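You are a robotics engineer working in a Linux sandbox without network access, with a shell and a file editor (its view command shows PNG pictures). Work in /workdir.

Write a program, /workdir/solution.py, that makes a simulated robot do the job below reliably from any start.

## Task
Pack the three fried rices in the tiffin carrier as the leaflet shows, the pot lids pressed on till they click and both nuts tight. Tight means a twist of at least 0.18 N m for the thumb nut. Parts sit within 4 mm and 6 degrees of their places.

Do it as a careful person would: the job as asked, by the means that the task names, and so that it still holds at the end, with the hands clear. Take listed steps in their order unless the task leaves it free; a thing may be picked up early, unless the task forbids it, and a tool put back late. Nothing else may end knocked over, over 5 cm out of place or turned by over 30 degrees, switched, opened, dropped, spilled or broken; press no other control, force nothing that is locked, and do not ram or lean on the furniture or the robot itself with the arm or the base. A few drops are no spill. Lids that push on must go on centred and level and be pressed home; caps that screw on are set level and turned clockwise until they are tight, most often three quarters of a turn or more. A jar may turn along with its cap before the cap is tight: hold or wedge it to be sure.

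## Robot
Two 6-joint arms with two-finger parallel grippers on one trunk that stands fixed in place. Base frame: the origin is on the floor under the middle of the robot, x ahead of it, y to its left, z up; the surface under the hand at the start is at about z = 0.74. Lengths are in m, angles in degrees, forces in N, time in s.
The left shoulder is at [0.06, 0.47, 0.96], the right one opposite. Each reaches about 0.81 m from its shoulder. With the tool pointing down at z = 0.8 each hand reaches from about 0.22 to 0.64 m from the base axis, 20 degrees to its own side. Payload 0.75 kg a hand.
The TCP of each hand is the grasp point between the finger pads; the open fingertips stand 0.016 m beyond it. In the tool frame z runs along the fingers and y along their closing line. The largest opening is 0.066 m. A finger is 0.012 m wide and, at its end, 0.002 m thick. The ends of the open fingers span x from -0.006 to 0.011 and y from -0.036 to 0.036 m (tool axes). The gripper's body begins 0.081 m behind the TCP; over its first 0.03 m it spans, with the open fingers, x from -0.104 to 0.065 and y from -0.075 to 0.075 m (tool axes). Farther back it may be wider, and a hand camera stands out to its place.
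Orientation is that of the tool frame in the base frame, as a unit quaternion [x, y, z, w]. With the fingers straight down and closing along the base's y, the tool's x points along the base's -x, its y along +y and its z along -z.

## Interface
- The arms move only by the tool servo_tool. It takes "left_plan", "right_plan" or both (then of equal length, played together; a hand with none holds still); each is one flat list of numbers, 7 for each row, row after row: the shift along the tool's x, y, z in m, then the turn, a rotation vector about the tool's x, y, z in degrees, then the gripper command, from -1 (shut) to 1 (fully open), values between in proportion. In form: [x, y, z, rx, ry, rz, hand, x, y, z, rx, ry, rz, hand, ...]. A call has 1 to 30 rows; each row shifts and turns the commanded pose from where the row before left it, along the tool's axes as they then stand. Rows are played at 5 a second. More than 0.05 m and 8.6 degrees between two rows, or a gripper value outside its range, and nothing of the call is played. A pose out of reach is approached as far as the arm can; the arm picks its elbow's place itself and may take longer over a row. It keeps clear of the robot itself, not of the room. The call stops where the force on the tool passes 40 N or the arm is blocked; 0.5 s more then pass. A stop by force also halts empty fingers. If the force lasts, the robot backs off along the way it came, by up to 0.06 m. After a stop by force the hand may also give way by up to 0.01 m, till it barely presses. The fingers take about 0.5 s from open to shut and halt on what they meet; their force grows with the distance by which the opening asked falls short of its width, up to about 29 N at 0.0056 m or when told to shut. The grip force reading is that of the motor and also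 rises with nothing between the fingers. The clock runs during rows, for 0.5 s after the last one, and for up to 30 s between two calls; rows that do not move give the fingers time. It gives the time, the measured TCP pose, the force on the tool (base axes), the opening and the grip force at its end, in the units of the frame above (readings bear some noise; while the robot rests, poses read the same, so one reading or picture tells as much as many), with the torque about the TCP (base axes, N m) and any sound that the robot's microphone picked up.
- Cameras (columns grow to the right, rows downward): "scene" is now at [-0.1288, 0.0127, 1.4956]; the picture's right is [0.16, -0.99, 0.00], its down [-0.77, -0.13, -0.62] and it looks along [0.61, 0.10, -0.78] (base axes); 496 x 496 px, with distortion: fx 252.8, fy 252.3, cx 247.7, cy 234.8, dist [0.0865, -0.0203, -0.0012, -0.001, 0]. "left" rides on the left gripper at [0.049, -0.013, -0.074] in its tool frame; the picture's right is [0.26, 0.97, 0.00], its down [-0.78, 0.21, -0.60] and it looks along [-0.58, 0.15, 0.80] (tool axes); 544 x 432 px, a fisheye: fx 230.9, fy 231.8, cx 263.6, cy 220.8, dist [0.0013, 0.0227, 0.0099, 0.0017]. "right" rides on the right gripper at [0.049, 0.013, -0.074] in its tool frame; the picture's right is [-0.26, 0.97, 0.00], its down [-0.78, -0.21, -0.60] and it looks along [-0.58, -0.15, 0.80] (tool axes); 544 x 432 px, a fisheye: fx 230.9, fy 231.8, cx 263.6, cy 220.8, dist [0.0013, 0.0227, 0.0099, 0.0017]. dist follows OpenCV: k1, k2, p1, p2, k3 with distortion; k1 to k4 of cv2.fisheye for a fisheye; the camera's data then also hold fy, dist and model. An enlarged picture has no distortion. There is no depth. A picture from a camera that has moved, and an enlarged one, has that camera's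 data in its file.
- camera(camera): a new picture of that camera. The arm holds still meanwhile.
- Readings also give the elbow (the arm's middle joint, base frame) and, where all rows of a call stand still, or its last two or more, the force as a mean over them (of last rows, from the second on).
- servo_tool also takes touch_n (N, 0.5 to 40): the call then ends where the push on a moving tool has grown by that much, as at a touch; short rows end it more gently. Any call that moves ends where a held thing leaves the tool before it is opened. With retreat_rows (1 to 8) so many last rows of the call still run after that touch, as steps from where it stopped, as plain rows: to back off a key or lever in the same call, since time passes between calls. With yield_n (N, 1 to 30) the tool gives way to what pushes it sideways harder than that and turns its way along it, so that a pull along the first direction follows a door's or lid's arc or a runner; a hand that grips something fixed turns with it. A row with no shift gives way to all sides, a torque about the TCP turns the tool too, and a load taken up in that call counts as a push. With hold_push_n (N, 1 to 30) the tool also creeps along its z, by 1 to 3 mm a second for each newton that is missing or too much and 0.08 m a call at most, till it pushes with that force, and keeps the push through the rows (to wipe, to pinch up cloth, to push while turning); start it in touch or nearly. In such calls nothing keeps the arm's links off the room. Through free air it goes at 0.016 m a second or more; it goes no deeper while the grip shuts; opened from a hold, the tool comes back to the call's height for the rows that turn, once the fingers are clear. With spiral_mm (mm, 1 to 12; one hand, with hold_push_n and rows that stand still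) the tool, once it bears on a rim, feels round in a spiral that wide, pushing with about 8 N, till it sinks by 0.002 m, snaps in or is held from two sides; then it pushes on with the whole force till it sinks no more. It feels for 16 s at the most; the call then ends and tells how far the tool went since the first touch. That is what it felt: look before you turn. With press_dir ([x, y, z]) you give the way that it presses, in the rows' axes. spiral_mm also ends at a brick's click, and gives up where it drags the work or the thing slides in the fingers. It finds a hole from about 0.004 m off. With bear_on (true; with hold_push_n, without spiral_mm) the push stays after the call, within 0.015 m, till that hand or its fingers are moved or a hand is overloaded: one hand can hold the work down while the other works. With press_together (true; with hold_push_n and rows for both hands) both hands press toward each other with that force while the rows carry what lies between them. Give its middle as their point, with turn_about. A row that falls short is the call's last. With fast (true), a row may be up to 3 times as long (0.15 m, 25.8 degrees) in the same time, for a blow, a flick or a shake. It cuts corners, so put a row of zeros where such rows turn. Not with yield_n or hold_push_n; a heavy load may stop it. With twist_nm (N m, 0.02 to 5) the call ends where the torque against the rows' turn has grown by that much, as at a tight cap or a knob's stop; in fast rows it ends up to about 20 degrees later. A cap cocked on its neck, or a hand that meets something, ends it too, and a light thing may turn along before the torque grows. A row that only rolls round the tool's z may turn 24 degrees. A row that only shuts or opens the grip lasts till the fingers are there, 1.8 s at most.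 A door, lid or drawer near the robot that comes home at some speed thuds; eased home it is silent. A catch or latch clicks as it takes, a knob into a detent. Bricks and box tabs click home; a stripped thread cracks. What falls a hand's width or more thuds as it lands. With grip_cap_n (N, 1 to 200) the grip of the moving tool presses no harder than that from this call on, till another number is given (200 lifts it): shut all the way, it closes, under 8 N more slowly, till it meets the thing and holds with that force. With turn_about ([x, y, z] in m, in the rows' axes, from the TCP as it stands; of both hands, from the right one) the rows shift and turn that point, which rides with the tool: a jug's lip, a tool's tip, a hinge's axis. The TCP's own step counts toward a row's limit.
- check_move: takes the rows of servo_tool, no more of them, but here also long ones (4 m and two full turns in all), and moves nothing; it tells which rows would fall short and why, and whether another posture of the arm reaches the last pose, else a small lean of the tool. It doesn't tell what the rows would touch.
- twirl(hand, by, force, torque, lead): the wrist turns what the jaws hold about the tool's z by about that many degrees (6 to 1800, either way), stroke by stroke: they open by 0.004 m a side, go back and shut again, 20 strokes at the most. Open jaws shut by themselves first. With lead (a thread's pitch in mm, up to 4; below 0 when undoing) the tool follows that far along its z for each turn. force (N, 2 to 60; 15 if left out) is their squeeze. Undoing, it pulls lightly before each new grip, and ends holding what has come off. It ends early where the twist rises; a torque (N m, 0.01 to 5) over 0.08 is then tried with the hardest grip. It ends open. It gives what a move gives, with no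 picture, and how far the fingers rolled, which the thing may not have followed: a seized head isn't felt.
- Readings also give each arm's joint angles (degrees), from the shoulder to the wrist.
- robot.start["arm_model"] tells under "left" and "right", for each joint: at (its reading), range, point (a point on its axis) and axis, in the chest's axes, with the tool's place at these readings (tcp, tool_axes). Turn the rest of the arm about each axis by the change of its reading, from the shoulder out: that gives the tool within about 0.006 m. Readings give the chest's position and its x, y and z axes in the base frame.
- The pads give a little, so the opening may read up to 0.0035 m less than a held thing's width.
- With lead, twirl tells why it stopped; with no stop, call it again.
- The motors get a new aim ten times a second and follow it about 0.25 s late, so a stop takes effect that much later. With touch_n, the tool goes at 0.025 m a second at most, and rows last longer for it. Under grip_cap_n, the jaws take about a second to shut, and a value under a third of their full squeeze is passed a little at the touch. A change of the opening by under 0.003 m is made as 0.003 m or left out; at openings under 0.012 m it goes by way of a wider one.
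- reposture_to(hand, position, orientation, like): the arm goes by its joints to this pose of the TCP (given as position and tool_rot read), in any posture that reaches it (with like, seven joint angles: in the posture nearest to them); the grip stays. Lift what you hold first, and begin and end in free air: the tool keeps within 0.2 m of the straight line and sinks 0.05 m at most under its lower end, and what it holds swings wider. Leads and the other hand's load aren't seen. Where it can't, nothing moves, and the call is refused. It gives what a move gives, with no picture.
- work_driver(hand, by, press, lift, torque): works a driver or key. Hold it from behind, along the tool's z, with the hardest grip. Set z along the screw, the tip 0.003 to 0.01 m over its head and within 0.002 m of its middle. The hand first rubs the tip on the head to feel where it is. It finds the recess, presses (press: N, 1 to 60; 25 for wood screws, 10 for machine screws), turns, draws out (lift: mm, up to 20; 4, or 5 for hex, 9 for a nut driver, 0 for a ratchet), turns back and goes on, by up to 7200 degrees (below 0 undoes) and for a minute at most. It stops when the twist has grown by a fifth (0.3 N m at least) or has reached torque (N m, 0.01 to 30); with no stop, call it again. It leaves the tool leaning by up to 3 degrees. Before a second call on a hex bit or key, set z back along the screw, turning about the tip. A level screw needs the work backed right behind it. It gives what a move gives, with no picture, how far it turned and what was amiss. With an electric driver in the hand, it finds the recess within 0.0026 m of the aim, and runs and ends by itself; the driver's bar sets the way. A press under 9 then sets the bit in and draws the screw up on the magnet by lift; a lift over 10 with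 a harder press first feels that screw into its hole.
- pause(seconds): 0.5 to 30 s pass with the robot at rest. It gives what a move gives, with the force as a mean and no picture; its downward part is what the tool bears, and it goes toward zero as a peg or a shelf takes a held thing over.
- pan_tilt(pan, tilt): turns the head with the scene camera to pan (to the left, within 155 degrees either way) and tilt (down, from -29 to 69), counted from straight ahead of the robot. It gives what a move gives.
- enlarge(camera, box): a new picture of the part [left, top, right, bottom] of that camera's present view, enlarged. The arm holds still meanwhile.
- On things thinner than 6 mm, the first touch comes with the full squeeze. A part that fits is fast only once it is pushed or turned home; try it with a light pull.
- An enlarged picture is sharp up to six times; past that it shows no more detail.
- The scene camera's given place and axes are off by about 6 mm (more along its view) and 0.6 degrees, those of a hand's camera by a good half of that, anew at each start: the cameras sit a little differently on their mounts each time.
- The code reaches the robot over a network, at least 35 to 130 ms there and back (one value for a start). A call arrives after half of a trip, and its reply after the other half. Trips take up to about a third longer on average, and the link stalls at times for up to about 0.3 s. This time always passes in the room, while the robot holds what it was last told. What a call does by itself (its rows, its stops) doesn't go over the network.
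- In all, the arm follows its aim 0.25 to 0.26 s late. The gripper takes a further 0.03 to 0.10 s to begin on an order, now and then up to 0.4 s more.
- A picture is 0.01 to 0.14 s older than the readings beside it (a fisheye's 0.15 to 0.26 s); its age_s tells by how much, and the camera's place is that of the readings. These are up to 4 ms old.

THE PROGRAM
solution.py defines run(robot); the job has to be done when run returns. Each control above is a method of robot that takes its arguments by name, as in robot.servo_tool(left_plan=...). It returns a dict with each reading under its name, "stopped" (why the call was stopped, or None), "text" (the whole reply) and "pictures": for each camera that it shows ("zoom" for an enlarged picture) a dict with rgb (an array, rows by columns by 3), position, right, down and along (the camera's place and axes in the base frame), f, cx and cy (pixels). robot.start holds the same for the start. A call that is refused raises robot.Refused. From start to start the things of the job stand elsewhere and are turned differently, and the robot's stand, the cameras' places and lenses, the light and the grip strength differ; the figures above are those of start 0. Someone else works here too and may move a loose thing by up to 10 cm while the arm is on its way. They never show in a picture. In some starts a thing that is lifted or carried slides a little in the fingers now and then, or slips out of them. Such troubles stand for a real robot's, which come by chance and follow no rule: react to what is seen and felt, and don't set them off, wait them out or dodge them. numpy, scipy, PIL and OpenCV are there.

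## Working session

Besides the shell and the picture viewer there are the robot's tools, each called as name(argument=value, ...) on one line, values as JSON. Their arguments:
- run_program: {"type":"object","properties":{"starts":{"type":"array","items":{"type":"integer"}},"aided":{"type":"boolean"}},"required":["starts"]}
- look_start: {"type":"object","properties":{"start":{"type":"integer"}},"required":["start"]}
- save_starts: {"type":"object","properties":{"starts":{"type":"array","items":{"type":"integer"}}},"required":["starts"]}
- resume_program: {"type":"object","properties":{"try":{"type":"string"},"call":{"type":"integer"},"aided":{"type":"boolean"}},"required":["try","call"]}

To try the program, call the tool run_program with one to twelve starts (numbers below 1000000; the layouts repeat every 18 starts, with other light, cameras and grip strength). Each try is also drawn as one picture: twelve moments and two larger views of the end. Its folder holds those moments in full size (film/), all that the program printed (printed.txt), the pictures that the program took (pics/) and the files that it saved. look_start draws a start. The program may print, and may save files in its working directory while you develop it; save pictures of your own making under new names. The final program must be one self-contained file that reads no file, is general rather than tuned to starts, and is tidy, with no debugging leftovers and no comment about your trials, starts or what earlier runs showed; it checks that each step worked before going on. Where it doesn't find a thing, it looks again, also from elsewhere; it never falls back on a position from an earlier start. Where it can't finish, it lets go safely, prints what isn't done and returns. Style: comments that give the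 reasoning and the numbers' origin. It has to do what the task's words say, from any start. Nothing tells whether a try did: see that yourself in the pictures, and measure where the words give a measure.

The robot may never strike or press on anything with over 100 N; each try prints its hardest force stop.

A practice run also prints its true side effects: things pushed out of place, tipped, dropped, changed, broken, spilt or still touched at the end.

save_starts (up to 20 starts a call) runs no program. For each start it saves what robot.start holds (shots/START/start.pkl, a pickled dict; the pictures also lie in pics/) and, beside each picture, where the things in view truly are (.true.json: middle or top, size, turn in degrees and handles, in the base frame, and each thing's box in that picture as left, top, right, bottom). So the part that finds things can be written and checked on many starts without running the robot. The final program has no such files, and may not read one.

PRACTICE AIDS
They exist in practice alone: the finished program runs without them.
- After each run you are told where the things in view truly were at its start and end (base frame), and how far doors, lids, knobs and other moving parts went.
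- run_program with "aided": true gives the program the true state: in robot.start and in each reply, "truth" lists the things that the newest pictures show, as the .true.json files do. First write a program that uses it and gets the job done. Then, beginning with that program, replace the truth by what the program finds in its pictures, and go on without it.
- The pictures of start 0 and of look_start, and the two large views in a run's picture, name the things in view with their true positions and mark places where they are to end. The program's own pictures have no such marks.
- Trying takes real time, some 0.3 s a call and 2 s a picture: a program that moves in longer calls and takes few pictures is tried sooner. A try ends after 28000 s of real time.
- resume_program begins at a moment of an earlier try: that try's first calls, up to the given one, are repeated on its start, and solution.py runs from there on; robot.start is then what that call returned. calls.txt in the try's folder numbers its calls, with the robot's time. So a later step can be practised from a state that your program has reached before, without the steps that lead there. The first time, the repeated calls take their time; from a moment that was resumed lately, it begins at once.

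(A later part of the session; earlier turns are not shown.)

```bash
cd /workdir && cat src/70_handling.py
```

```text
# ---------------------------------------------------------------- taking and putting
# For each kind, in mm: its width between the fingers, how far they open to take it and the
# heights of the fingertips on it. Then how many turned poses of it are alike.
Hold = namedtuple("Hold", "width opening heights alike")
ROUND = 24
HOLDS = {"tier": Hold(3, 22, [31], 2), "pot": Hold(36, 52, [24], ROUND), "cap": Hold(41, 56, [2], ROUND),
         "lid": Hold(20.6, 40, [16], ROUND), "handle": Hold(16.5, 36, [29], 2), "nut": Hold(26, 36, [6], ROUND),
         "stick": Hold(6.5, 24, [115, 140, 162], ROUND), "paddle": Hold(4, 24, [95, 122], 2),
         "frame": Hold(4, 16, [4.5], 1)}
LEANS = (0, 10, -10, 20, -20, 28, -28, 35, -35, 45, -45, 55, -55)     # leaning, a hand reaches farther
Plan = namedtuple("Plan", "cost arm grasp")


def grasps(kind, leans=LEANS):
    """Tool poses in a thing's own frame, each with a cost."""
    hold, fallen = HOLDS[kind], (72, -72, 88) * (kind == "stick")
    for lean, height in product(rad([*leans, *fallen]), hold.heights):
        z = UP * (height + 4.5 * abs(np.sin(lean))) * MM      # a leaning fingertip's corner hangs lower
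        cost = 2 * lean ** 2 + (lean < 0) * 0.2
        if kind in ("tier", "frame"):
            # A tier by its wall, about midway between the lugs; the frame by the front of its ring.
            sides, widest = ((0, np.pi), 30) if kind == "tier" else ((np.pi,), 60)
            for side, off, way in product(sides, rad(np.arange(-widest, widest + 1, 15)), BOTH):
                tool = tool_at(z + heading(side + off) * 58.5 * MM, side + off + way * np.pi / 2, lean)
                yield cost + 2 * off ** 2 * (kind == "tier"), tool
        else:
            for azimuth in np.arange(hold.alike) * 2 * np.pi / hold.alike + np.pi / 2:
                # The handle's grip is round, so the fingers may also stand aslant across it.
                for along, bank in product((0, -18, 18, -33, 33), rad([0, -14, 14])) if kind == "handle" else [(0, 0)]:
                    point = z + [0, along * MM, 0] + 8 * MM * (UP - rot_z(azimuth) @ rot_x(bank) @ UP)
                    yield cost + (along / 28) ** 2 + 10 * bank ** 2, tool_at(point, azimuth, lean, bank)


def alike(thing, T):
    """The poses of a thing, turned about the vertical, that come to the same as T."""
    count = 1 if thing.kind in CUTLERY and tilt_of(T) > rad(45) else HOLDS[thing.kind].alike
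    return [pose(T[:3, 3], rot_z(2 * np.pi * k / count) @ T[:3, :3]) for k in range(count)]


def hover(thing, start, grasp):
    """How far over a grasp the fingertips are well clear of the thing."""
    if thing.kind in CUTLERY:
        return 0.058            # enough to lift it out of the 45 mm high rack
    top = apply(start, thing.shape.cloud)[:, 2].max() if thing.kind != "frame" else start[2, 3] + 15 * MM
    return top + 16 * MM - apply(start @ grasp, TIPS)[2]


class Handling(Survey):
    used = ()       # the tool poses of the present step's grasps

    def staleness(self, T):
        """A thing that still lies where it was grasped before was not got that way, so other ways are preferred."""
        return 1.5 * sum(norm((U - T) * [0.02, 0.02, 0.02, 1]) < 0.018 for U in self.used)

    def plan(self, thing, start, goal, approach, choices=None, arms=None):
        """The best Plan to bring a thing from start to goal, coming down by approach, or None."""
        hold = HOLDS[thing.kind]
        floor = [t for t in self.things if t.kind == "board"] + self.walls[:1]
        near, low, known = self.room(thing, *floor), Room(floor), {}

        def cost_at(arm, T, rise, opening, careful=False):
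            key = (arm.name, round(rise, 4), opening, careful, (T.round(5) + 0.0).tobytes())
            if key not in known:
                known[key] = self.awkward(arm, T, rise, opening, careful and near)
                if careful and (low.gap(fingers(opening), T) < -MM or low.arm_gap(arm, T) < 4 * MM):
                    known[key] = np.inf
            return known[key]

        options = []
        for (cost, grasp), arm in product(choices or grasps(thing.kind), arms or self.arms):
            pick = (arm, start @ grasp, hover(thing, start, grasp), hold.opening)
            cost += 12 * pick[1][2, 1] ** 2     # fingers that close aslant would shove the thing
            first = cost + cost_at(*pick) if cost < 5 else np.inf
            for turned in alike(thing, goal) if first < np.inf else ():
                put = (arm, turned @ grasp, approach, round(hold.width) + 9)
                options.append((first + cost_at(*put), cost, pick, put, grasp))
        best = Plan(np.inf, None, None)
        for least, cost, pick, put, grasp in sorted(options, key=lambda o: o[0]):
            if least >= best.cost:
                break
            cost += cost_at(*pick, True) + self.staleness(pick[1])
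            if cost < best.cost and cost + cost_at(*put, True) < best.cost:
                best = Plan(cost + cost_at(*put, True), pick[0], grasp)
        return best if best.arm else None

    def grab(self, arm, thing, grasp, side=UP):
        """Come from one side and shut the fingers on a thing, where it proves to be."""
        hold, over = HOLDS[thing.kind], hover(thing, thing.T, grasp)
        seeing = {"nut": dict(close=[(thing.middle, 0.035)]), "paddle": dict(afar=[(thing.middle, 0.09)])}.get(thing.kind, {})
        self.used += (thing.T @ grasp,)
        self.travel(arm, shifted(thing.T @ grasp, side * over), hold.opening)
        fit = self.sight(arm, thing, loose=(4, 4), **seeing)
        self.check_round(fit)
        if thing.kind == "nut":
            self.check_side(arm, thing, fit.views[-1])
        arm.settle(shifted(thing.T @ grasp, side * (over - 8 * MM)), 2 * MM)
        self.sight(arm, thing, loose=(1.5, 2), **seeing)
        arm.settle(shifted(thing.T @ grasp, side * (over - 8 * MM)), 1.5 * MM)
        arm.settle(thing.T @ grasp, 1.2 * MM, step=0.01, height=0.45)
        if thing.kind == "frame":       # its ring is only 3.4 mm high, so the fingertips go right down on the plate
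            arm.line(raised(thing.T @ grasp, -2 * MM), free=False)
        arm.set_fingers(0)
        if not self.grips(arm, thing):
            raise Trouble(f"the {thing} is not between the fingers")

    @staticmethod
    def grips(arm, thing):
        width = HOLDS[thing.kind].width
        return abs(arm.width - width) < min(5, width - 1)

    def check_round(self, fit):
        """Someone else works here too. If a thing nearby is gone from its place, it may now be in the way."""
        for thing in () if self.fresh else self.loose():
            if fit.seen.get(thing, 0) > 50 and fit.support[thing] < 0.22:
                raise Trouble(f"the {thing} seems to have been moved")

    @staticmethod
    def check_side(arm, nut, view):
        """From afar a nut's collar hardly shows. In a close-up, it is tried on both sides of the rim."""
        given, floor, scores = nut.T, nut.cloud[:, 2].min(), []
        for nut.T in (given, given @ pose(UP * 19.5 * MM, rot_x(np.pi))):
            fit = Fit([view], [nut], [Freedom([nut], nut.middle, spread(2, 4))], [Thing("hand", arm.T, fingers(round(arm.width)))])
            scores.append(fit.search(800).refine().score + fit.near)
        if scores[1] > scores[0]:
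            way = view.T[:3, 3] - nut.middle
            nut.T, nut.level = shifted(nut.T, way / way[2] * (floor - nut.cloud[:, 2].min())), False
            raise Trouble("the nut lies the other way round", mapped=True)
        nut.T = given

    def take(self, arm, thing, grasp, side=None):
        if side is None:        # from above, but square to the closing line where the thing leans
            closing = (thing.T @ grasp)[:3, 1]
            side = unit(UP - closing[2] * closing)
        self.grab(arm, thing, grasp, side)
        # As the fingers shut, they bring the place they pinch into their middle.
        before, grip = arm.T, inv(arm.T) @ thing.T
        arm.held, arm.grip = thing, shifted(grip, [0, -apply(grip @ grasp, TIPS)[1], 0])
        arm.anchor = arm.grip
        lifted = shifted(arm.T, side * (hover(thing, thing.T, grasp) if thing.kind in CUTLERY else 0.03))
        arm.line(lifted, 0.01)
        if arm.T[2, 3] < lifted[2, 3] - 15 * MM:
            arm.line(before, 0.01, free=False)
            self.let_go(arm)
            raise Trouble(f"the {thing} is caught on something")
        self.look(arm)

    def visit(self, thing, opening):
        """Bring a hand over a thing, as if to take it. Returns its arm."""
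        plan = self.plan(thing, thing.T, thing.T, 0)
        if not plan:
            raise Trouble(f"the {thing} cannot be reached")
        self.travel(plan.arm, raised(thing.T @ plan.grasp, hover(thing, thing.T, plan.grasp)), opening)
        return plan.arm

    def best_turn(self, arm, goal, rise):
        """The cost of putting what the hand holds at goal, coming down by rise, and goal turned as
        suits best. This is chosen only now, as the thing may have swung in the fingers."""
        room, opening = self.room(self.board, self.walls[0]), round(HOLDS[arm.held.kind].width) + 9
        costs = [(self.awkward(arm, T @ inv(arm.grip), rise, opening, room, slack=3), T) for T in alike(arm.held, goal)]
        return min(costs, key=lambda c: c[0])

    def carry(self, arm, goal, rise):
        """Bring what the hand holds to rise over goal. Returns goal with its best turn."""
        cost, goal = self.best_turn(arm, goal, rise)
        if cost == np.inf:
            raise Trouble(f"the {arm.held} is held so that it cannot be put in its place")
        self.travel(arm, raised(goal, rise) @ inv(arm.grip))
        return goal

    def let_go(self, arm):
        thing, arm.held = arm.held, None
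        arm.set_fingers(max(HOLDS[thing.kind].width + 9, 15))
        arm.line(raised(arm.T, hover(thing, thing.T, inv(arm.grip))))

    def put_down(self, arm, goal):
        """Set what the hand holds on the board."""
        thing, goal = arm.held, self.carry(arm, goal, 0.025)
        self.look(arm)
        arm.settle(raised(goal, 0.012) @ inv(arm.grip), 2 * MM)
        arm.line(raised(goal, -0.004) @ inv(arm.grip), 0.005, free=False)
        thing.T, thing.level = goal, tilt_of(goal) < rad(1)
        self.let_go(arm)
        if thing.level:
            self.sight(arm, thing)
        else:
            self.lose(thing)    # it topples or rolls, one way or the other

    def watch(self, arm, point, bearings, heights):
        """Bring the camera of this arm to where it sees a point from close by. The bearings (from straight
        ahead, toward the arm's own side) and heights are in degrees. Returns the arm, or None if there is no such place."""
        room, options, side = self.room(beside=self.other(arm)), [], np.sign(arm.shoulder[1])
        for bearing, height, distance in product(rad(bearings), rad(heights), (0.14, 0.18, 0.23, 0.28)):
            eye = point + distance * unit(heading(side * bearing) + np.tan(height) * UP)
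            for azimuth, lean in product(rad(range(-150, 0, 15)), rad([0, 12, 25, 35, 45, 55])):
                R = tool_at(eye, side * azimuth, lean)[:3, :3]
                T = pose(eye - R @ arm.mount[:3, 3], R)
                sight = apply(inv(T), point)
                off_axis = np.arccos(unit(sight - arm.mount[:3, 3]) @ arm.mount[:3, 2])
                if off_axis < rad(36) and not fingers(66).hides(np.array([sight]), arm.mount[:3, 3], -9 * MM)[0]:
                    options.append((10 * distance + abs(bearing - rad(bearings[2])) + height + off_axis ** 2 + arm.strain(T), T))
        clear = (T for _, T in sorted(options, key=lambda o: o[0]) if self.awkward(arm, T, 0.03, 66, room, slack=-10) < np.inf)
        for _, T in zip(range(8), clear):
            if self.route(arm, T, 66):
                self.travel(arm, T, 66)
                return arm
        return None

    # ---- room on the board
    def clearance(self, clouds):
        """A function that tells, seen from above, how far points are from the outlines of some clouds of points."""
        cell, back = 2 * MM, inv(self.board.T)

        def cells(points):
            return np.rint((apply(back, points)[..., :2] + 0.6) / cell).astype(np.int32).clip(0, 599)

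        free = np.ones((600, 600), np.uint8)
        for cloud in clouds:
            cv2.fillConvexPoly(free, cv2.convexHull(cells(cloud)), 0)
        distance = cv2.distanceTransform(free, cv2.DIST_L2, 5) * cell
        return lambda points: distance[tuple(np.moveaxis(cells(points), -1, 0)[::-1])]

    def spots(self, thing, price, keep_free):
        """Free places for a thing on the board, or on the table to its left. The best
        come first, and no two of them are alike."""
        rack = self.board.cloud[self.board.shape.cloud[:, 2] > 0]
        clearance = self.clearance([t.cloud for t in self.standing() if t not in (thing, self.board)] + [rack, *keep_free])
        places = np.array([[x, y, -9 * (y > 410)] for x in range(-150, 151, 10) for y in range(-390, 501, 10)]) * MM
        inside, found = (BOARD_HALF - np.abs(places[:, :2])), []
        rest, turns = pose(), 1 if HOLDS[thing.kind].alike == ROUND else 6
        if thing.kind in CUTLERY:
            rest, turns = pose([-thing.shape.middle[2], 0, thing.shape.high[0]], rot_y(np.pi / 2)), 12
        for turned in [pose(R=rot_z(k * rad(30))) @ rest for k in range(turns)]:
            outline = np.vstack([apply(turned, thing.shape.cloud), [0, 0, 0]])
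            # It may stand out over the board's edge so long as its middle is well within.
            size = outline.max(0)[:2]
            allowed = apply(self.board.T, places[(inside > 0.35 * size + 15 * MM).all(1) | (-inside[:, 1] > size[1] + 10 * MM)])
            gaps = clearance(allowed[:, None] + outline).min(1)
            found += [(price(p) + 2 * (1 - min(gap / 0.035, 1)) ** 2 + (p[2] < BOARD_TOP - MM), shifted(turned, p))
                      for p, gap in zip(allowed, gaps) if gap > 6 * MM]
        given = []
        for _, T in sorted(found, key=lambda f: f[0]):
            if all(norm(twist_to(T, U) * [1, 1, 1, 0, 0, 0.05]) > 0.025 + 0.06 * (thing.kind in CUTLERY) for U in given):
                given.append(T)
                yield T

    def stretch(self, *points, arms=None):
        """A quick guess at the cost of working at all these points with one arm."""
        return min(sum(max(norm(p[:2] - arm.shoulder[:2]) / 0.1 - 5.3, 0) ** 2 for p in points) for arm in arms or self.arms)

    def find_spot(self, thing, then, arms=None, keep_free=()):
        """A Plan and a free spot to set a thing down flat, or None. From there one of
        arms is to take it on; then gives the Plan for that."""
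        def price(p):
            return self.stretch(thing.p, p) + 2 * self.stretch(p, arms=arms) + norm(p - thing.p)

        found = []
        if self.plan(thing, thing.T, thing.T, 0):
            for _, spot in zip(range(50), self.spots(thing, price, keep_free)):
                first = self.plan(thing, thing.T, spot, 0.025)
                second = first and then(spot)
                if second:
                    found.append((first.cost + second.cost, first, spot))
                    if min(f[0] for f in found) < 1.5 * len(found):
                        break
        return min(found, key=lambda f: f[0])[1:] if found else None

    def set_aside(self, thing, plan, spot):
        self.take(plan.arm, thing, plan.grasp)
        self.put_down(plan.arm, spot)

    def put_back(self, arm):
        """Set what the hand holds on the nearest free spot where it can be taken again. A nut is set as
        nearly upright as the hand can lean before its camera, or the mount behind, meets the board."""
        thing, rest = arm.held, pose()
        lean = np.arctan2(-arm.grip[0, 2], -arm.grip[2, 2])
        if thing.kind == "nut" and not rad(-33) < lean < rad(43):
            R = rot_y(np.pi - np.clip(lean, rad(-33), rad(43))) @ arm.grip[:3, :3]
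            rest = pose(-UP * (thing.shape.cloud @ R[2]).min(), R)
        for _, spot in zip(range(40), self.spots(thing, lambda p: self.stretch(p, arms=[arm]) + 3 * norm(p - thing.p), [])):
            if self.best_turn(arm, spot @ rest, 0.025)[0] < 3 and self.plan(thing, spot, spot, 0):
                return self.put_down(arm, spot @ rest)
        raise Trouble(f"no room to set the {thing} down")

    def turn_up(self, nut):
        """Bring a nut that lies on its side or head nearer to upright. It may lie in a
        tight spot, so its rim is pinched from any direction, coming in along the fingers."""
        opening, floor = HOLDS["nut"].opening, [self.board, self.walls[0]]
        near, low, options = self.room(nut, *floor), Room(floor), []
        for turn, lean, skew, depth in product(rad(range(0, 360, 10)), rad(range(-180, 180, 8)), rad(range(-24, 25, 12)), (4, 1)):
            grasp = tool_at(UP * 9.75 * MM, turn, lean, skew) @ at(0, 0, depth)     # the tips go past the rim's middle by depth
            T = nut.T @ grasp
            cost = abs(lean) + 3 * T[2, 1] ** 2 + 15 * skew ** 2 + 1 / depth + self.staleness(T)
            options += [(cost + arm.strain(T, 5), arm, grasp) for arm in self.arms if T[2, 2] < -0.55]
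        best = Plan(np.inf, None, None)
        for cost, arm, grasp in sorted(options, key=lambda o: o[0]):
            if cost >= best.cost:
                break
            way = [nut.T @ grasp @ at(0, 0, -back) for back in (0, 18, 36)]
            graze = max(-low.gap(fingers(opening), way[0]) / MM, 0)     # an open fingertip may ride a little on the table
            if graze < 3.5 and all(arm.strain(T, 5) < np.inf and low.arm_gap(arm, T) > 2 * MM for T in way):
                gap = min(min(near.gap(fingers(opening), T), near.arm_gap(arm, T)) for T in way)
                cost += graze + 3 * (1 - gap / CLEAR) ** 2 if gap > 2 * MM else np.inf
                best = min(best, Plan(cost, arm, grasp), key=lambda plan: plan.cost)
        if not best.arm:
            raise Trouble("the nut lies where no hand can get at it")
        self.take(best.arm, nut, best.grasp, -(nut.T @ best.grasp)[:3, 2])
        self.put_back(best.arm)
```

```bash
cd /workdir && sed -n 1,290p src/80_job.py
```

```text
# ---------------------------------------------------------------- the job
NUT_SEAT = 174.8                                   # on the handle's bar
NUT_OPEN, NUT_LIGHT = 34, 22.5                     # openings that clear a nut, and that hold it with about 15 N


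class Job(Handling):
    snaps = 0       # how many had been heard when the last pot went in

    # ---- bringing the frame within reach of both hands
    def in_the_way(self, goal):
        """What the frame would touch on its straight way to goal, and the ground that it covers."""
        swept = np.vstack([self.frame.cloud, apply(goal, self.frame.shape.cloud)])
        clearance = self.clearance([swept])
        return [t for t in self.loose() if clearance(t.cloud).min() < (9 if t.kind == "lid" else 13) * MM], swept

    def nut_strain(self, T):
        """How hard it is for each hand to stand upright over the rod on its side."""
        return sum(self.awkward(arm, tool_at(apply(T, [0, side * ROD * MM, 0.18]), -side * np.pi / 2), 0.03)
                   for arm, side in zip(self.arms, (1, -1)))

    def bring_frame_near(self):
        nearest = self.board.p[0] - 0.1       # there the frame still stands wholly on the board
        goals = [at(x, y, BOARD_TOP / MM) for x in range(390, 445, 10) for y in range(-20, 45, 10) if x * MM > nearest]
        goals.sort(key=lambda T: self.nut_strain(T) + 8 * norm(T[:2, 3] - [0.39, 0])
                   + sum(1.5 if t.kind == "lid" else 0.5 for t in self.in_the_way(T)[0]))
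        if any(norm(twist_to(self.frame.T, goal) * [1, 1, 0, 0, 0, 0.1]) < 8 * MM for goal in goals[:10]):
            return
        for goal in goals[:10]:
            moves = self.plan_clearing(goal)
            if moves is not None:
                for move in moves:
                    self.set_aside(*move)
                return self.drag(goal)
        raise Trouble("no room for the frame within reach")

    def plan_clearing(self, goal):
        """The moves that make way for the frame and leave everything where a hand can
        still get at it, or None. They are only thought through here."""
        things, swept = self.in_the_way(goal)
        swept = np.vstack([swept + 6 * MM * heading(a) for a in range(6)])
        real, moves = {t: t.T for t in self.things}, []
        try:
            for thing in sorted(self.loose(), key=lambda t: ["handle", "lid", t.kind].index(t.kind)):
                later = partial(self.pick_later, goal, thing)
                if thing in things or norm(thing.p - goal[:3, 3]) < 0.25 and thing.kind not in CUTLERY and not later(thing.T):
                    found = self.find_spot(thing, later, keep_free=[swept])
                    if not found:
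                        return None
                    moves.append((thing, *found))
                    thing.T = found[1]
            return moves
        finally:
            for thing, T in real.items():
                thing.T = T

    def pick_later(self, goal, thing, start):
        """The Plan to lift a thing from start when the full carrier will stand at goal."""
        real = self.things
        self.things = [t for t in real if t is not self.frame] + [Thing("frame", goal)]
        self.things += [Thing("tier", goal @ at(0, 0, z)) for z in TIERS.values()]
        plan, self.things = self.plan(thing, start, start, 0.03), real
        return plan

    def drag(self, goal):
        """Pinch the frame's ring and pull it over the board. The ring is taken where
        the pull passes through the frame's middle of weight, so that it does not swing round."""
        frame = self.frame
        way, weight = unit(goal[:3, 3] - frame.p), np.array([0.015, 0, 0])
        own = Room([Thing("frame", pose())])
        choices = [(cost + 4 * (1 - way @ frame.T[:3, :3] @ unit((apply(G, TIPS) - weight) * [1, 1, 0])) * 4, G)
                   for cost, G in grasps("frame")
                   if min(own.gap(BODY, raised(G, h)) for h in (0, 0.03)) > 9 * MM and own.gap(fingers(16), raised(G, 0.012)) > 6 * MM]
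        plan = self.plan(frame, frame.T, goal, 0.03, choices)
        if not plan:
            raise Trouble("the frame cannot be reached")
        arm = plan.arm
        self.grab(arm, frame, plan.grasp)
        for _ in range(8):
            rest = twist_to(frame.T, goal)
            if norm(rest[:2]) < 4 * MM and abs(rest[5]) < rad(4):
                break
            before, share = arm.T, min(1, 0.045 / norm(rest[:2]))
            target = twisted(arm.T, rest * [share, share, 0, 0, 0, 0.7], frame.p)
            target[2, 3] = (frame.T @ plan.grasp)[2, 3]
            arm.line(target, 0.006, free=False, force=2.5 * unit(rest[:3] * [1, 1, 0]))
            frame.T = shifted(frame.T, (apply(arm.T, TIPS) - apply(before, TIPS)) * [1, 1, 0])
            self.sight(arm, frame, loose=(6, 5))
            if arm.width < 2:
                raise Trouble("the frame slipped out of the fingers")
        arm.set_fingers(HOLDS["frame"].opening)
        arm.line(raised(arm.T, 0.03))
        self.look(arm, frame)
        if self.nut_strain(frame.T) == np.inf:
            raise Trouble("the frame is not within reach")

    # ---- fitting a part
    def part(self, kind, colour=None, cost=lambda thing: 0):
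        """The thing of this kind that a former try was busy with, else the one that suits best."""
        found = self.loose(kind, colour)
        if not found:
            raise Trouble(f"the {Thing(kind, None, colour=colour)} is not found")
        return self.bound[0] if self.bound and self.bound[0] in found else min(found, key=cost)

    def sits(self, thing, seat, rise=0):
        """Whether the map shows a thing at its seat, or up to rise (mm) over it: well within the 4 mm and
        6 degrees allowed. A nut or cutlery so near its seat can only be in it, so there twice as much will do."""
        off, slack = inv(self.frame.T @ seat) @ thing.T, 2 if thing.kind in ("nut", *CUTLERY) else 1
        return norm(off[:3, 3] - UP * np.clip(off[2, 3], 0, rise * MM)) < slack * 3.5 * MM and tilt_of(off) < slack * rad(4)

    def fetch(self, thing, seat, approach, choices=None, arms=None):
        """Take a thing so that it can be brought to its seat (in the frame's axes), by way of
        the board if no single grasp will do. Returns the arm that holds it."""
        def onward(start):
            return self.plan(thing, start, self.frame.T @ seat, approach, choices, arms)

        def within_reach(start):
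            return self.plan(thing, start, start, 0, arms=arms)

        self.bound, plan = (thing, seat, approach), None
        for _ in range(6):
            # A small thing that lies askew is set down flat first, so that the fingers can take it squarely.
            askew = tilt_of(thing.T) > rad(6) and thing.kind in SMALL
            plan = None if askew else onward(thing.T)
            if plan or thing.kind in CUTLERY and tilt_of(thing.T) < rad(45):
                break
            if thing.kind == "nut" and tilt_of(thing.T) > rad(25):
                self.turn_up(thing)
            else:
                found = self.find_spot(thing, onward, arms)
                if not found and (askew or not within_reach(thing.T)):
                    found = self.find_spot(thing, within_reach, arms)
                if not found:
                    break
                self.set_aside(thing, *found)
            if thing in self.missing:
                self.survey()
            if thing in self.missing:
                raise Trouble(f"the {thing} is not found again")
        if not plan:
            raise Trouble(f"no way to bring the {thing} to its place")
        self.take(plan.arm, thing, plan.grasp)
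        return plan.arm

    def bring(self, arm, seat, approach):
        """Carry what the hand holds over its seat. Returns the seat turned as suits the hand."""
        return inv(self.frame.T) @ self.carry(arm, self.frame.T @ seat, approach)

    def insert(self, arm, seat, gates, points, **seeing):
        """Lower what the hand holds toward its seat, past gates: the heights (mm) over the seat
        at which its points could catch on something. Each pass is checked in a picture. Returns the height at the end."""
        thing, tried = arm.held, []

        def tool(height, aside=np.zeros(3), turn=0):
            return shifted(self.frame.T @ seat @ pose(R=rot_z(turn)), UP * height * MM + aside) @ inv(arm.grip)

        def height():
            return (apply(inv(self.frame.T @ seat) @ thing.T, points) - points)[:, 2].max() / MM

        def feel(depth, size):
            """Bearing lightly on the rim, it is led round, and turned to and fro if it has two holes."""
            a = np.linspace(0, 1, 21)
            swing = rad(0.9) * size * np.sin(7 * np.pi * a) * (len(points) > 1)
            heights = np.interp(a, (0, 0.3), (min(height(), depth + 8), depth))
            return [tool(h, size * (0.4 + 1.8 * s) * MM * heading(4 * np.pi * s), turn) for h, s, turn in zip(heights, a, swing)] + [tool(depth)]

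        for _ in range(24):
            if self.sight(arm, self.frame, loose=(2, 1.5), **seeing).support[thing] < 0.3:
                raise Trouble(f"the {thing} is not seen in the hand")
            ahead = [g for g in gates if height() > g - min(3.5, g / 2)]
            if not ahead:
                return height()
            gate, held_points = max(ahead), apply(arm.grip, points)
            tries, resting, depth = tried.count(gate), height() < gate + 2.5, max(gate - 7, -2)
            if tries == 6:
                break
            if resting and tries % 2 == 0:
                arm.line(raised(arm.T, 9 * MM), 0.005)
                continue
            if not resting:
                far = arm.miss(tool(gate + 7), held_points) > 4 * MM
                arm.settle(tool(gate + 7), 0.9 * MM, held_points)
                if far:
                    continue
            tried.append(gate)
            if len(points) == 1:
                arm.line(tool(depth), 0.004, free=False)
            if height() > depth + 4:
                arm.follow(feel(depth, 1 + 0.15 * tries), free=False)
        raise Trouble(f"the {thing} does not go in")

    def lower(self, arm, seat, beyond):
        """Go the rest of the way, till the seat bears the thing. Returns False if it hangs
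        on the way, which shows in how far the soft arm stays behind."""
        goal = self.frame.T @ seat @ inv(arm.grip)
        for T in blend(arm.T, raised(goal, 0.01), 0.025) if arm.T[2, 3] > goal[2, 3] + 0.02 else ():
            if arm.line(T, 0.008, free=False) or arm.T[2, 3] > T[2, 3] + 8 * MM:
                return False
        arm.line(raised(goal, -beyond), 0.005, free=False)
        return arm.T[2, 3] < goal[2, 3] + 5 * MM

    def seat_it(self, arm, seat, gates, points=((0, 0, 0),), beyond=4 * MM, short=0, **seeing):
        """Put what the hand holds in its seat, or short (mm) of it, and let go."""
        for _ in range(3):
            height = self.insert(arm, seat, gates, np.array(points) * MM, **seeing)
            # Cutlery that is seen well inside its hole binds only as long as it is held.
            if self.lower(arm, raised(seat, short * MM), beyond) or arm.held.kind in CUTLERY and height < gates[0] - 12:
                return self.let_go(arm)
            arm.line(raised(arm.T, 8 * MM), 0.005)
        raise Trouble(f"the {arm.held} hangs on its way down")

    def check_seated(self, arm, thing, seat, **seeing):
        """A part must show level at its seat, with half of its edges: a tier that hangs on a rod gets up
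        to 0.4. Of the lid's edges the top tier's rim alone would give half, so more is asked there."""
        thing.T, thing.level = self.frame.T @ seat, True
        fit = self.look(arm, thing, loose=(1.5, 2), **seeing)
        if fit.support[thing] < (0.68 if thing.kind == "lid" else 0.5) or not self.sits(thing, seat):
            raise Trouble(f"the {thing} is not seen in its place", thing)

    def packed(self, thing, seat):
        """From now on it counts as a piece of the carrier. Only a pot has some play there, in its well."""
        off = (inv(self.frame.T @ seat) @ thing.T)[:3, 3] * [1, 1, 0] * (thing.kind in ("pot", "cap"))
        thing.T = self.frame.T @ seat @ pose(off)
        self.carrier.append(thing)

    def pack(self, thing, z, gates, points=((0, 0, 0),), approach=None):
        seat, approach = at(0, 0, z), (approach or gates[0] + 14) * MM
        # From the hand, one of two holes is mostly hidden. The head sees both.
        afar = [(apply(self.frame.T, UP * 0.13), 0.14)] * (len(points) > 1)
        if self.sits(thing, seat):
            arm = self.visit(thing, HOLDS[thing.kind].opening)
        else:
            arm = self.fetch(thing, seat, approach)
            seat = self.bring(arm, seat, approach)
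            self.seat_it(arm, seat, gates, points, afar=afar)
        self.check_seated(arm, thing, seat, afar=afar)
        self.packed(thing, seat)

    def pack_tier(self, colour):
        # Its lugs, 40 mm up, have to pass the rods' tips and then their shoulders.
        z = TIERS[colour]
        self.pack(self.part("tier", colour), z, [188 - 40 - z, 171 - 40 - z], [(0, k * ROD, 40) for k in BOTH])

    def pack_pot(self, colour):
        self.pack(self.part("pot", colour), TIERS[colour] + 6, [22], approach=50)
        self.snaps = sum(arm.snaps for arm in self.arms)

    def pack_lid(self):
        self.pack(self.part("lid"), 140.5, [5.5], approach=20)

    def pack_handle(self):
        self.pack(self.part("handle"), 171, [17], [(0, k * ROD, 0) for k in BOTH])

    def pack_cap(self):
        pot = self.carrier[-1]
        seat = inv(self.frame.T) @ pot.T @ at(0, 0, 28.2)
        cap = self.part("cap", cost=lambda t: norm(t.p[:2] - pot.p[:2]) + 0.1 * tilt_of(t.T))

        def clicked():
            return sum(arm.snaps for arm in self.arms) > self.snaps

        if self.sits(cap, seat, 2):
            arm = self.visit(cap, 0)
        else:
            arm = self.fetch(cap, seat, 24 * MM)
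            seat = self.bring(arm, seat, 24 * MM)
            self.seat_it(arm, seat, [6.5], beyond=0)
            arm.set_fingers(0)
        self.check_seated(arm, cap, raised(seat, MM))
        # The shut fingertips press on its middle, harder each time, till it is heard to snap.
        R = arm.T[:3, :3]
        press = pose(apply(cap.T, [0, 0, cap.shape.high[2] + 4.5 * MM * norm(R[:2, 2])]) - R @ TIPS, R)
        arm.settle(raised(press, 6 * MM), 1.2 * MM)
        for force in (6, 12, 18, 24, 28):
            if clicked() or arm.line(raised(press, -4 * MM), 0.004, free=False, force=-force * UP):
                break
        arm.line(raised(press, 0.025))
        self.check_seated(arm, cap, seat)
        if not clicked():
            raise Trouble("the pot lid did not click")
        self.packed(cap, seat)

    # ---- the thumb nuts
    def pack_nut(self, side):
        arm, seat = self.arms[side < 0], at(0, side * ROD, NUT_SEAT)
        nut = self.part("nut", cost=lambda t: norm(t.p[:2] - arm.shoulder[:2]))
        if not self.sits(nut, seat, 9):
            self.start_nut(self.fetch(nut, seat, 32 * MM, list(grasps("nut", [0])), [arm]), seat)
        self.travel(arm, raised(self.over_rod(seat), 0.025), NUT_OPEN)
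        self.screw_down(arm, nut, seat)
        self.packed(nut, seat)
```

```bash
cd /workdir && sed -n 290,540p src/80_job.py
```

```text
        self.packed(nut, seat)

    def gauge(self, arm, helper, seat):
        """How far (mm) the nut in the hand is from its seat, to about 0.5 mm.

        In a close-up from each hand the nut is compared with the rod beside it. That tells their offset
        across the line of sight only, and it takes both pictures to tell all of it."""
        nut, goal, rows, sums = arm.held, (self.frame.T @ seat)[:3, 3], [], []
        for a in (arm, helper):
            nut.T, hand = arm.T @ arm.grip, Thing("hand", arm.T, fingers(round(arm.width)))
            a.lens.T = a.T @ a.mount
            view = self.close_up(a.name, a.lens, nut.p, 0.03)
            if view is None:
                raise Trouble("the nut is out of the other hand's sight")
            along = unit(nut.p - view.T[:3, 3])

            def fit(things, members, shift, swing=0):
                cov = np.zeros((6, 6))
                cov[:3, :3] = (np.eye(3) - np.outer(along, along)) * (shift * MM) ** 2
                cov[3:, 3:] = (np.outer(arm.T[:3, 1], arm.T[:3, 1]) + 0.03 * np.eye(3)) * rad(swing) ** 2
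                return Fit([view], things, [Freedom(members, nut.middle, cov)], self.carrier + [nut, hand]).search(800).refine()

            fit([t for t in self.carrier if t.kind in ("frame", "handle")], [view] + [nut, hand] * (a is arm), 1.5)
            if a is helper:
                fit([self.frame], [view], 0.5)
                fit([nut, hand], [nut, hand], 3)
            if fit([nut], [nut], 1.5, swing=4).score < 0.2:
                raise Trouble("the nut has slipped in the fingers")
            level = unit(cross(along, UP))
            # The hand's own camera looks down too steeply to tell much by the nut's height in its picture.
            rows += [level, cross(level, along) * (0.15 if a is arm else 1)]
            sums += [row @ (nut.p - goal) for row in rows[-2:]]
        off = np.linalg.lstsq(rows, sums, rcond=None)[0]
        nut.T = pose(goal + off, nut.T[:3, :3])
        arm.grip = inv(arm.T) @ nut.T
        return off / MM

    def start_nut(self, arm, seat):
        """Lower a nut on its rod, whose tip stands 13 mm over the seat, till it meets the thread at 8 mm.

        The tip has about 1 mm of play in the nut's collar, and a miss tips the nut over between the fingers. The
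        hand's own camera cannot judge so finely along its line of sight, so the other hand looks across that line."""
        nut = arm.held
        seat = seat @ pose(R=rot_z(yaw_of(self.over_rod(seat, 45 * np.sign(seat[1, 3])) @ arm.grip @ inv(self.frame.T @ seat))))

        def tool(height):
            return self.frame.T @ raised(seat, height * MM) @ inv(arm.grip)

        def move_to(height):
            arm.nudge(UP * (tool(height)[2, 3] - arm.T[2, 3]), free=False)

        def centre(goal):
            for _ in range(7):
                miss = goal - self.gauge(arm, helper, seat)
                if tilt_of(-tool(0)) > rad(25):
                    raise Trouble("the nut has swung too far in the fingers")
                if tilt_of(nut.T) > rad(3.5) or norm(miss[:2]) > 4:
                    arm.settle(tool(21), 0.8 * MM, [arm.grip[:3, 3], -0.05 * UP])
                elif norm(miss[:2]) > 0.5 or abs(miss[2]) > 1.8:
                    arm.nudge(miss * MM)
                else:
                    break

        def sinks(height, most):
            move_to(height)
            off = self.gauge(arm, helper, seat)
            return off[2] < most and norm(off[:2]) < 2.6 and tilt_of(nut.T) < rad(10)

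        self.travel(arm, tool(28))
        helper = self.watch(self.other(arm), apply(self.frame.T @ seat, UP * 15 * MM), [100, 110, 120, 132], [20, 27, 35])
        if not helper:
            raise Trouble("the other hand cannot get a view of the rod")
        for aside in [np.zeros(3)] * 2 + [0.9 * heading(a) for a in rad([180, 90, 270, 0, 135, 225, 45, 315])]:
            if not aside.any():
                self.sight(arm, self.frame, loose=(1.5, 1), least=0.25, close=[(nut.p, 0.03)], helper=helper)
                arm.settle(tool(20), 1.5 * MM, [arm.grip[:3, 3], -0.05 * UP])
            centre(aside + 17 * UP)
            if sinks(10, 12.4) and sinks(6.5, 11):
                return self.let_go(arm)
            move_to(21)
        raise Trouble("the nut does not go on its rod")

    def over_rod(self, seat, turn=45):
        """The tool pose with the wrist's axis over a rod and the fingertips 5 mm over the handle's bar.
        Within 45 degrees either way the fingers keep clear of the handle's post."""
        azimuth = yaw_of(self.frame.T) - np.sign(seat[1, 3]) * np.pi / 2 + rad(turn)
        return tool_at(apply(self.frame.T @ seat, UP * 5 * MM), azimuth) @ pose([TIPS[0] - MM, 0, 0])

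    def screw_down(self, arm, nut, seat):
        """Run the nut down in quarter turns and tighten it. It has up to 8 mm to go, at 1 mm a turn."""
        height = np.clip((nut.p[2] - (self.frame.T @ seat)[2, 3]) / MM, 0, 8)

        def measure():
            nut.T, nut.level = self.frame.T @ raised(seat, height * MM), False
            fit = self.look(arm, self.frame, nut, close=[(nut.middle, 0.035)], loose=(2, 1))
            if fit.support[nut] < 0.3 or not self.sits(nut, seat, 9):
                raise Trouble("the nut is not seen on its rod", nut)
            return (nut.p[2] - (self.frame.T @ seat)[2, 3]) / MM

        def take_place():
            measure()
            arm.settle(self.over_rod(seat), 1.0 * MM, [TIPS * UP])

        for _ in range(12):
            take_place()
            for _ in range(5):
                stopped = arm.roll(90, NUT_LIGHT, twist_nm=0.12)
                if stopped:
                    arm.set_fingers(NUT_OPEN)
                    break
                arm.roll(-90, NUT_OPEN)
                height = max(height - 0.25, 0)
            if "torque" in str(stopped) or height == 0:
                take_place()
                tight = self.tighten(arm)
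                arm.set_fingers(NUT_OPEN)
                if tight:
                    height = 0
                    if measure() > 3.5:
                        raise Trouble("the nut jams before it is down")
                    return arm.line(raised(arm.T, 0.035))
        raise Trouble("the nut does not get tight")

    @staticmethod
    def tighten(arm):
        """Turn on in small steps with the full grip. Returns False if the nut still runs freely.
        The torque reading holds some 0.05 N m of friction and 0.025 N m of noise, so 0.18 N m
        are sure from one reading of 0.33, or from a run of readings that average 0.24."""
        arm.set_fingers(0)
        readings, turned = [], 0
        while turned < 80:
            step = 1.5 if max(readings[-2:], default=0) > 0.12 else 4
            arm.roll(step, 0)
            readings, turned = readings + [arm.twist], turned + step
            if readings[-1] >= 0.33 or len(readings) >= 10 and np.mean(readings[-10:]) >= 0.24:
                return True
            if turned > 40 and step == 4 and readings[-1] < 0.12:
                break
        return False

    # ---- the cutlery
    def stow(self, kind, y):
        """Stand a stick or the paddle in its hole in the holder, which is 66 mm deep. Where the
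        hand cannot go so low beside the carrier, the thing slides the last 25 mm by itself."""
        seat, gate, arm = at(82, y, 4), 66, self.arms[bool(self.arms[1].held)]
        stops = {short: (raised(seat, short * MM), (gate + 18 - short) * MM) for short in (0, 25)}

        @lru_cache(None)
        def cost(thing, short):
            goal, rise = self.frame.T @ stops[short][0], stops[short][1]
            best = self.best_turn(arm, goal, rise) if arm.held else self.plan(thing, thing.T, goal, rise)
            return best[0] + short / 25 if best else np.inf

        thing = arm.held or self.part(kind, cost=lambda t: min(cost(t, short) for short in stops))
        hole = apply(self.frame.T @ seat, UP * gate * MM)
        # Its own hand sees the paddle edge-on, so the other hand and the head have to see its face.
        bearings = [45, 55, 63, 116, 125] if kind == "paddle" else [45, 60, 80, 100]
        seeing = dict(afar=[(hole + UP * 0.1, 0.07)] * (kind == "paddle"))
        if self.sits(thing, seat, 2) and not arm.held:
            arm = self.watch(arm, hole, bearings, [42]) or arm
        else:
            if not arm.held:
                arm = self.fetch(thing, *stops[min(stops, key=partial(cost, thing))])
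                cost.cache_clear()
            short = min(stops, key=partial(cost, thing))
            seat = raised(self.bring(arm, *stops[short]), -short * MM)
            self.bound, seeing["helper"] = (thing, seat, 0.05), self.watch(self.other(arm), hole, bearings, [42])
            self.seat_it(arm, seat, [gate], beyond=0, short=short, close=[(hole + UP * 0.01, 0.035)], **seeing)
        thing.T, thing.level = self.frame.T @ seat, False
        self.sight(arm, thing, loose=(5, 5), least=0.3, **seeing)
        if not self.sits(thing, seat, 2):
            raise Trouble(f"the {thing} has not slid home")
        self.carrier.append(thing)

    # ---- when a step goes wrong
    def free_hands(self, keep=CUTLERY):
        """Let go of what is clamped, set down what is carried, and get clear. Cutlery
        would not stand on the board, so it stays in the hand for the next try."""
        for arm in self.arms:
            arm.forget(0.02)
            if arm.held:
                arm.set_fingers(0)
                if not self.grips(arm, arm.held):
                    self.lose(arm.held)
                    arm.held = None
                elif arm.held.kind not in keep:
                    self.put_back(arm)
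            if not arm.held and arm.opening < arm.width - 1:
                arm.set_fingers(min(66, arm.width + 10))
            if arm.T[2, 3] < 0.98:
                arm.line(raised(arm.T, 0.035), free=False)

    def attempt(self, name, step):
        """Do a step. After trouble the hands are freed, the scene is surveyed anew and the step is taken up again."""
        self.fresh, self.bound, self.used, unseen, mapped = False, None, (), None, True
        for _ in range(9):
            try:
                if not mapped:
                    self.free_hands()
                    self.survey(unseen)
                    unseen = None
                step()
                return True
            except (Trouble, self.robot.Refused) as trouble:
                print(f"{name}: {trouble}")
                unseen, mapped = getattr(trouble, "unseen", None) or unseen, getattr(trouble, "mapped", False)
        return False

    def set_down_here(self, arm):
        """The last resort: go straight down till something bears the load, and let go."""
        while arm.held and arm.held.cloud[:, 2].min() > BOARD_TOP - 9 * MM:
            T = raised(arm.T, -0.015)
            if arm.line(T, 0.005, free=False) or arm.T[2, 3] > T[2, 3] + 8 * MM:
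                break
        if arm.held:
            self.let_go(arm)

    def withdraw(self, failed):
        """End with empty hands, clear of everything."""
        actions = [partial(self.free_hands, ())] * failed
        for action in actions + [partial(act, arm) for act in (self.set_down_here, self.park) for arm in self.arms]:
            try:
                action()
            except (Trouble, self.robot.Refused) as trouble:
                print(f"withdrawing: {trouble}")


def run(robot):
    job = Job(robot)
    steps = [("finding the parts", job.survey), ("bringing the frame within reach", job.bring_frame_near)]
    for colour in TIERS:
        steps += [(f"the {colour} tier", partial(job.pack_tier, colour)), (f"the {colour} pot", partial(job.pack_pot, colour)),
                  (f"the {colour} pot's lid", job.pack_cap)]
    steps += [("the carrier lid", job.pack_lid), ("the handle", job.pack_handle),
              ("the left nut", partial(job.pack_nut, 1)), ("the right nut", partial(job.pack_nut, -1)),
              ("the first chopstick", partial(job.stow, "stick", 30)), ("the second chopstick", partial(job.stow, "stick", 8)),
              ("the paddle", partial(job.stow, "paddle", -26))]
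    while steps and job.attempt(*steps[0]):
        steps.pop(0)
    job.withdraw(failed=bool(steps))
    print("Not done: " + ", ".join(name for name, _ in steps) if steps else "The carrier is packed.")
```

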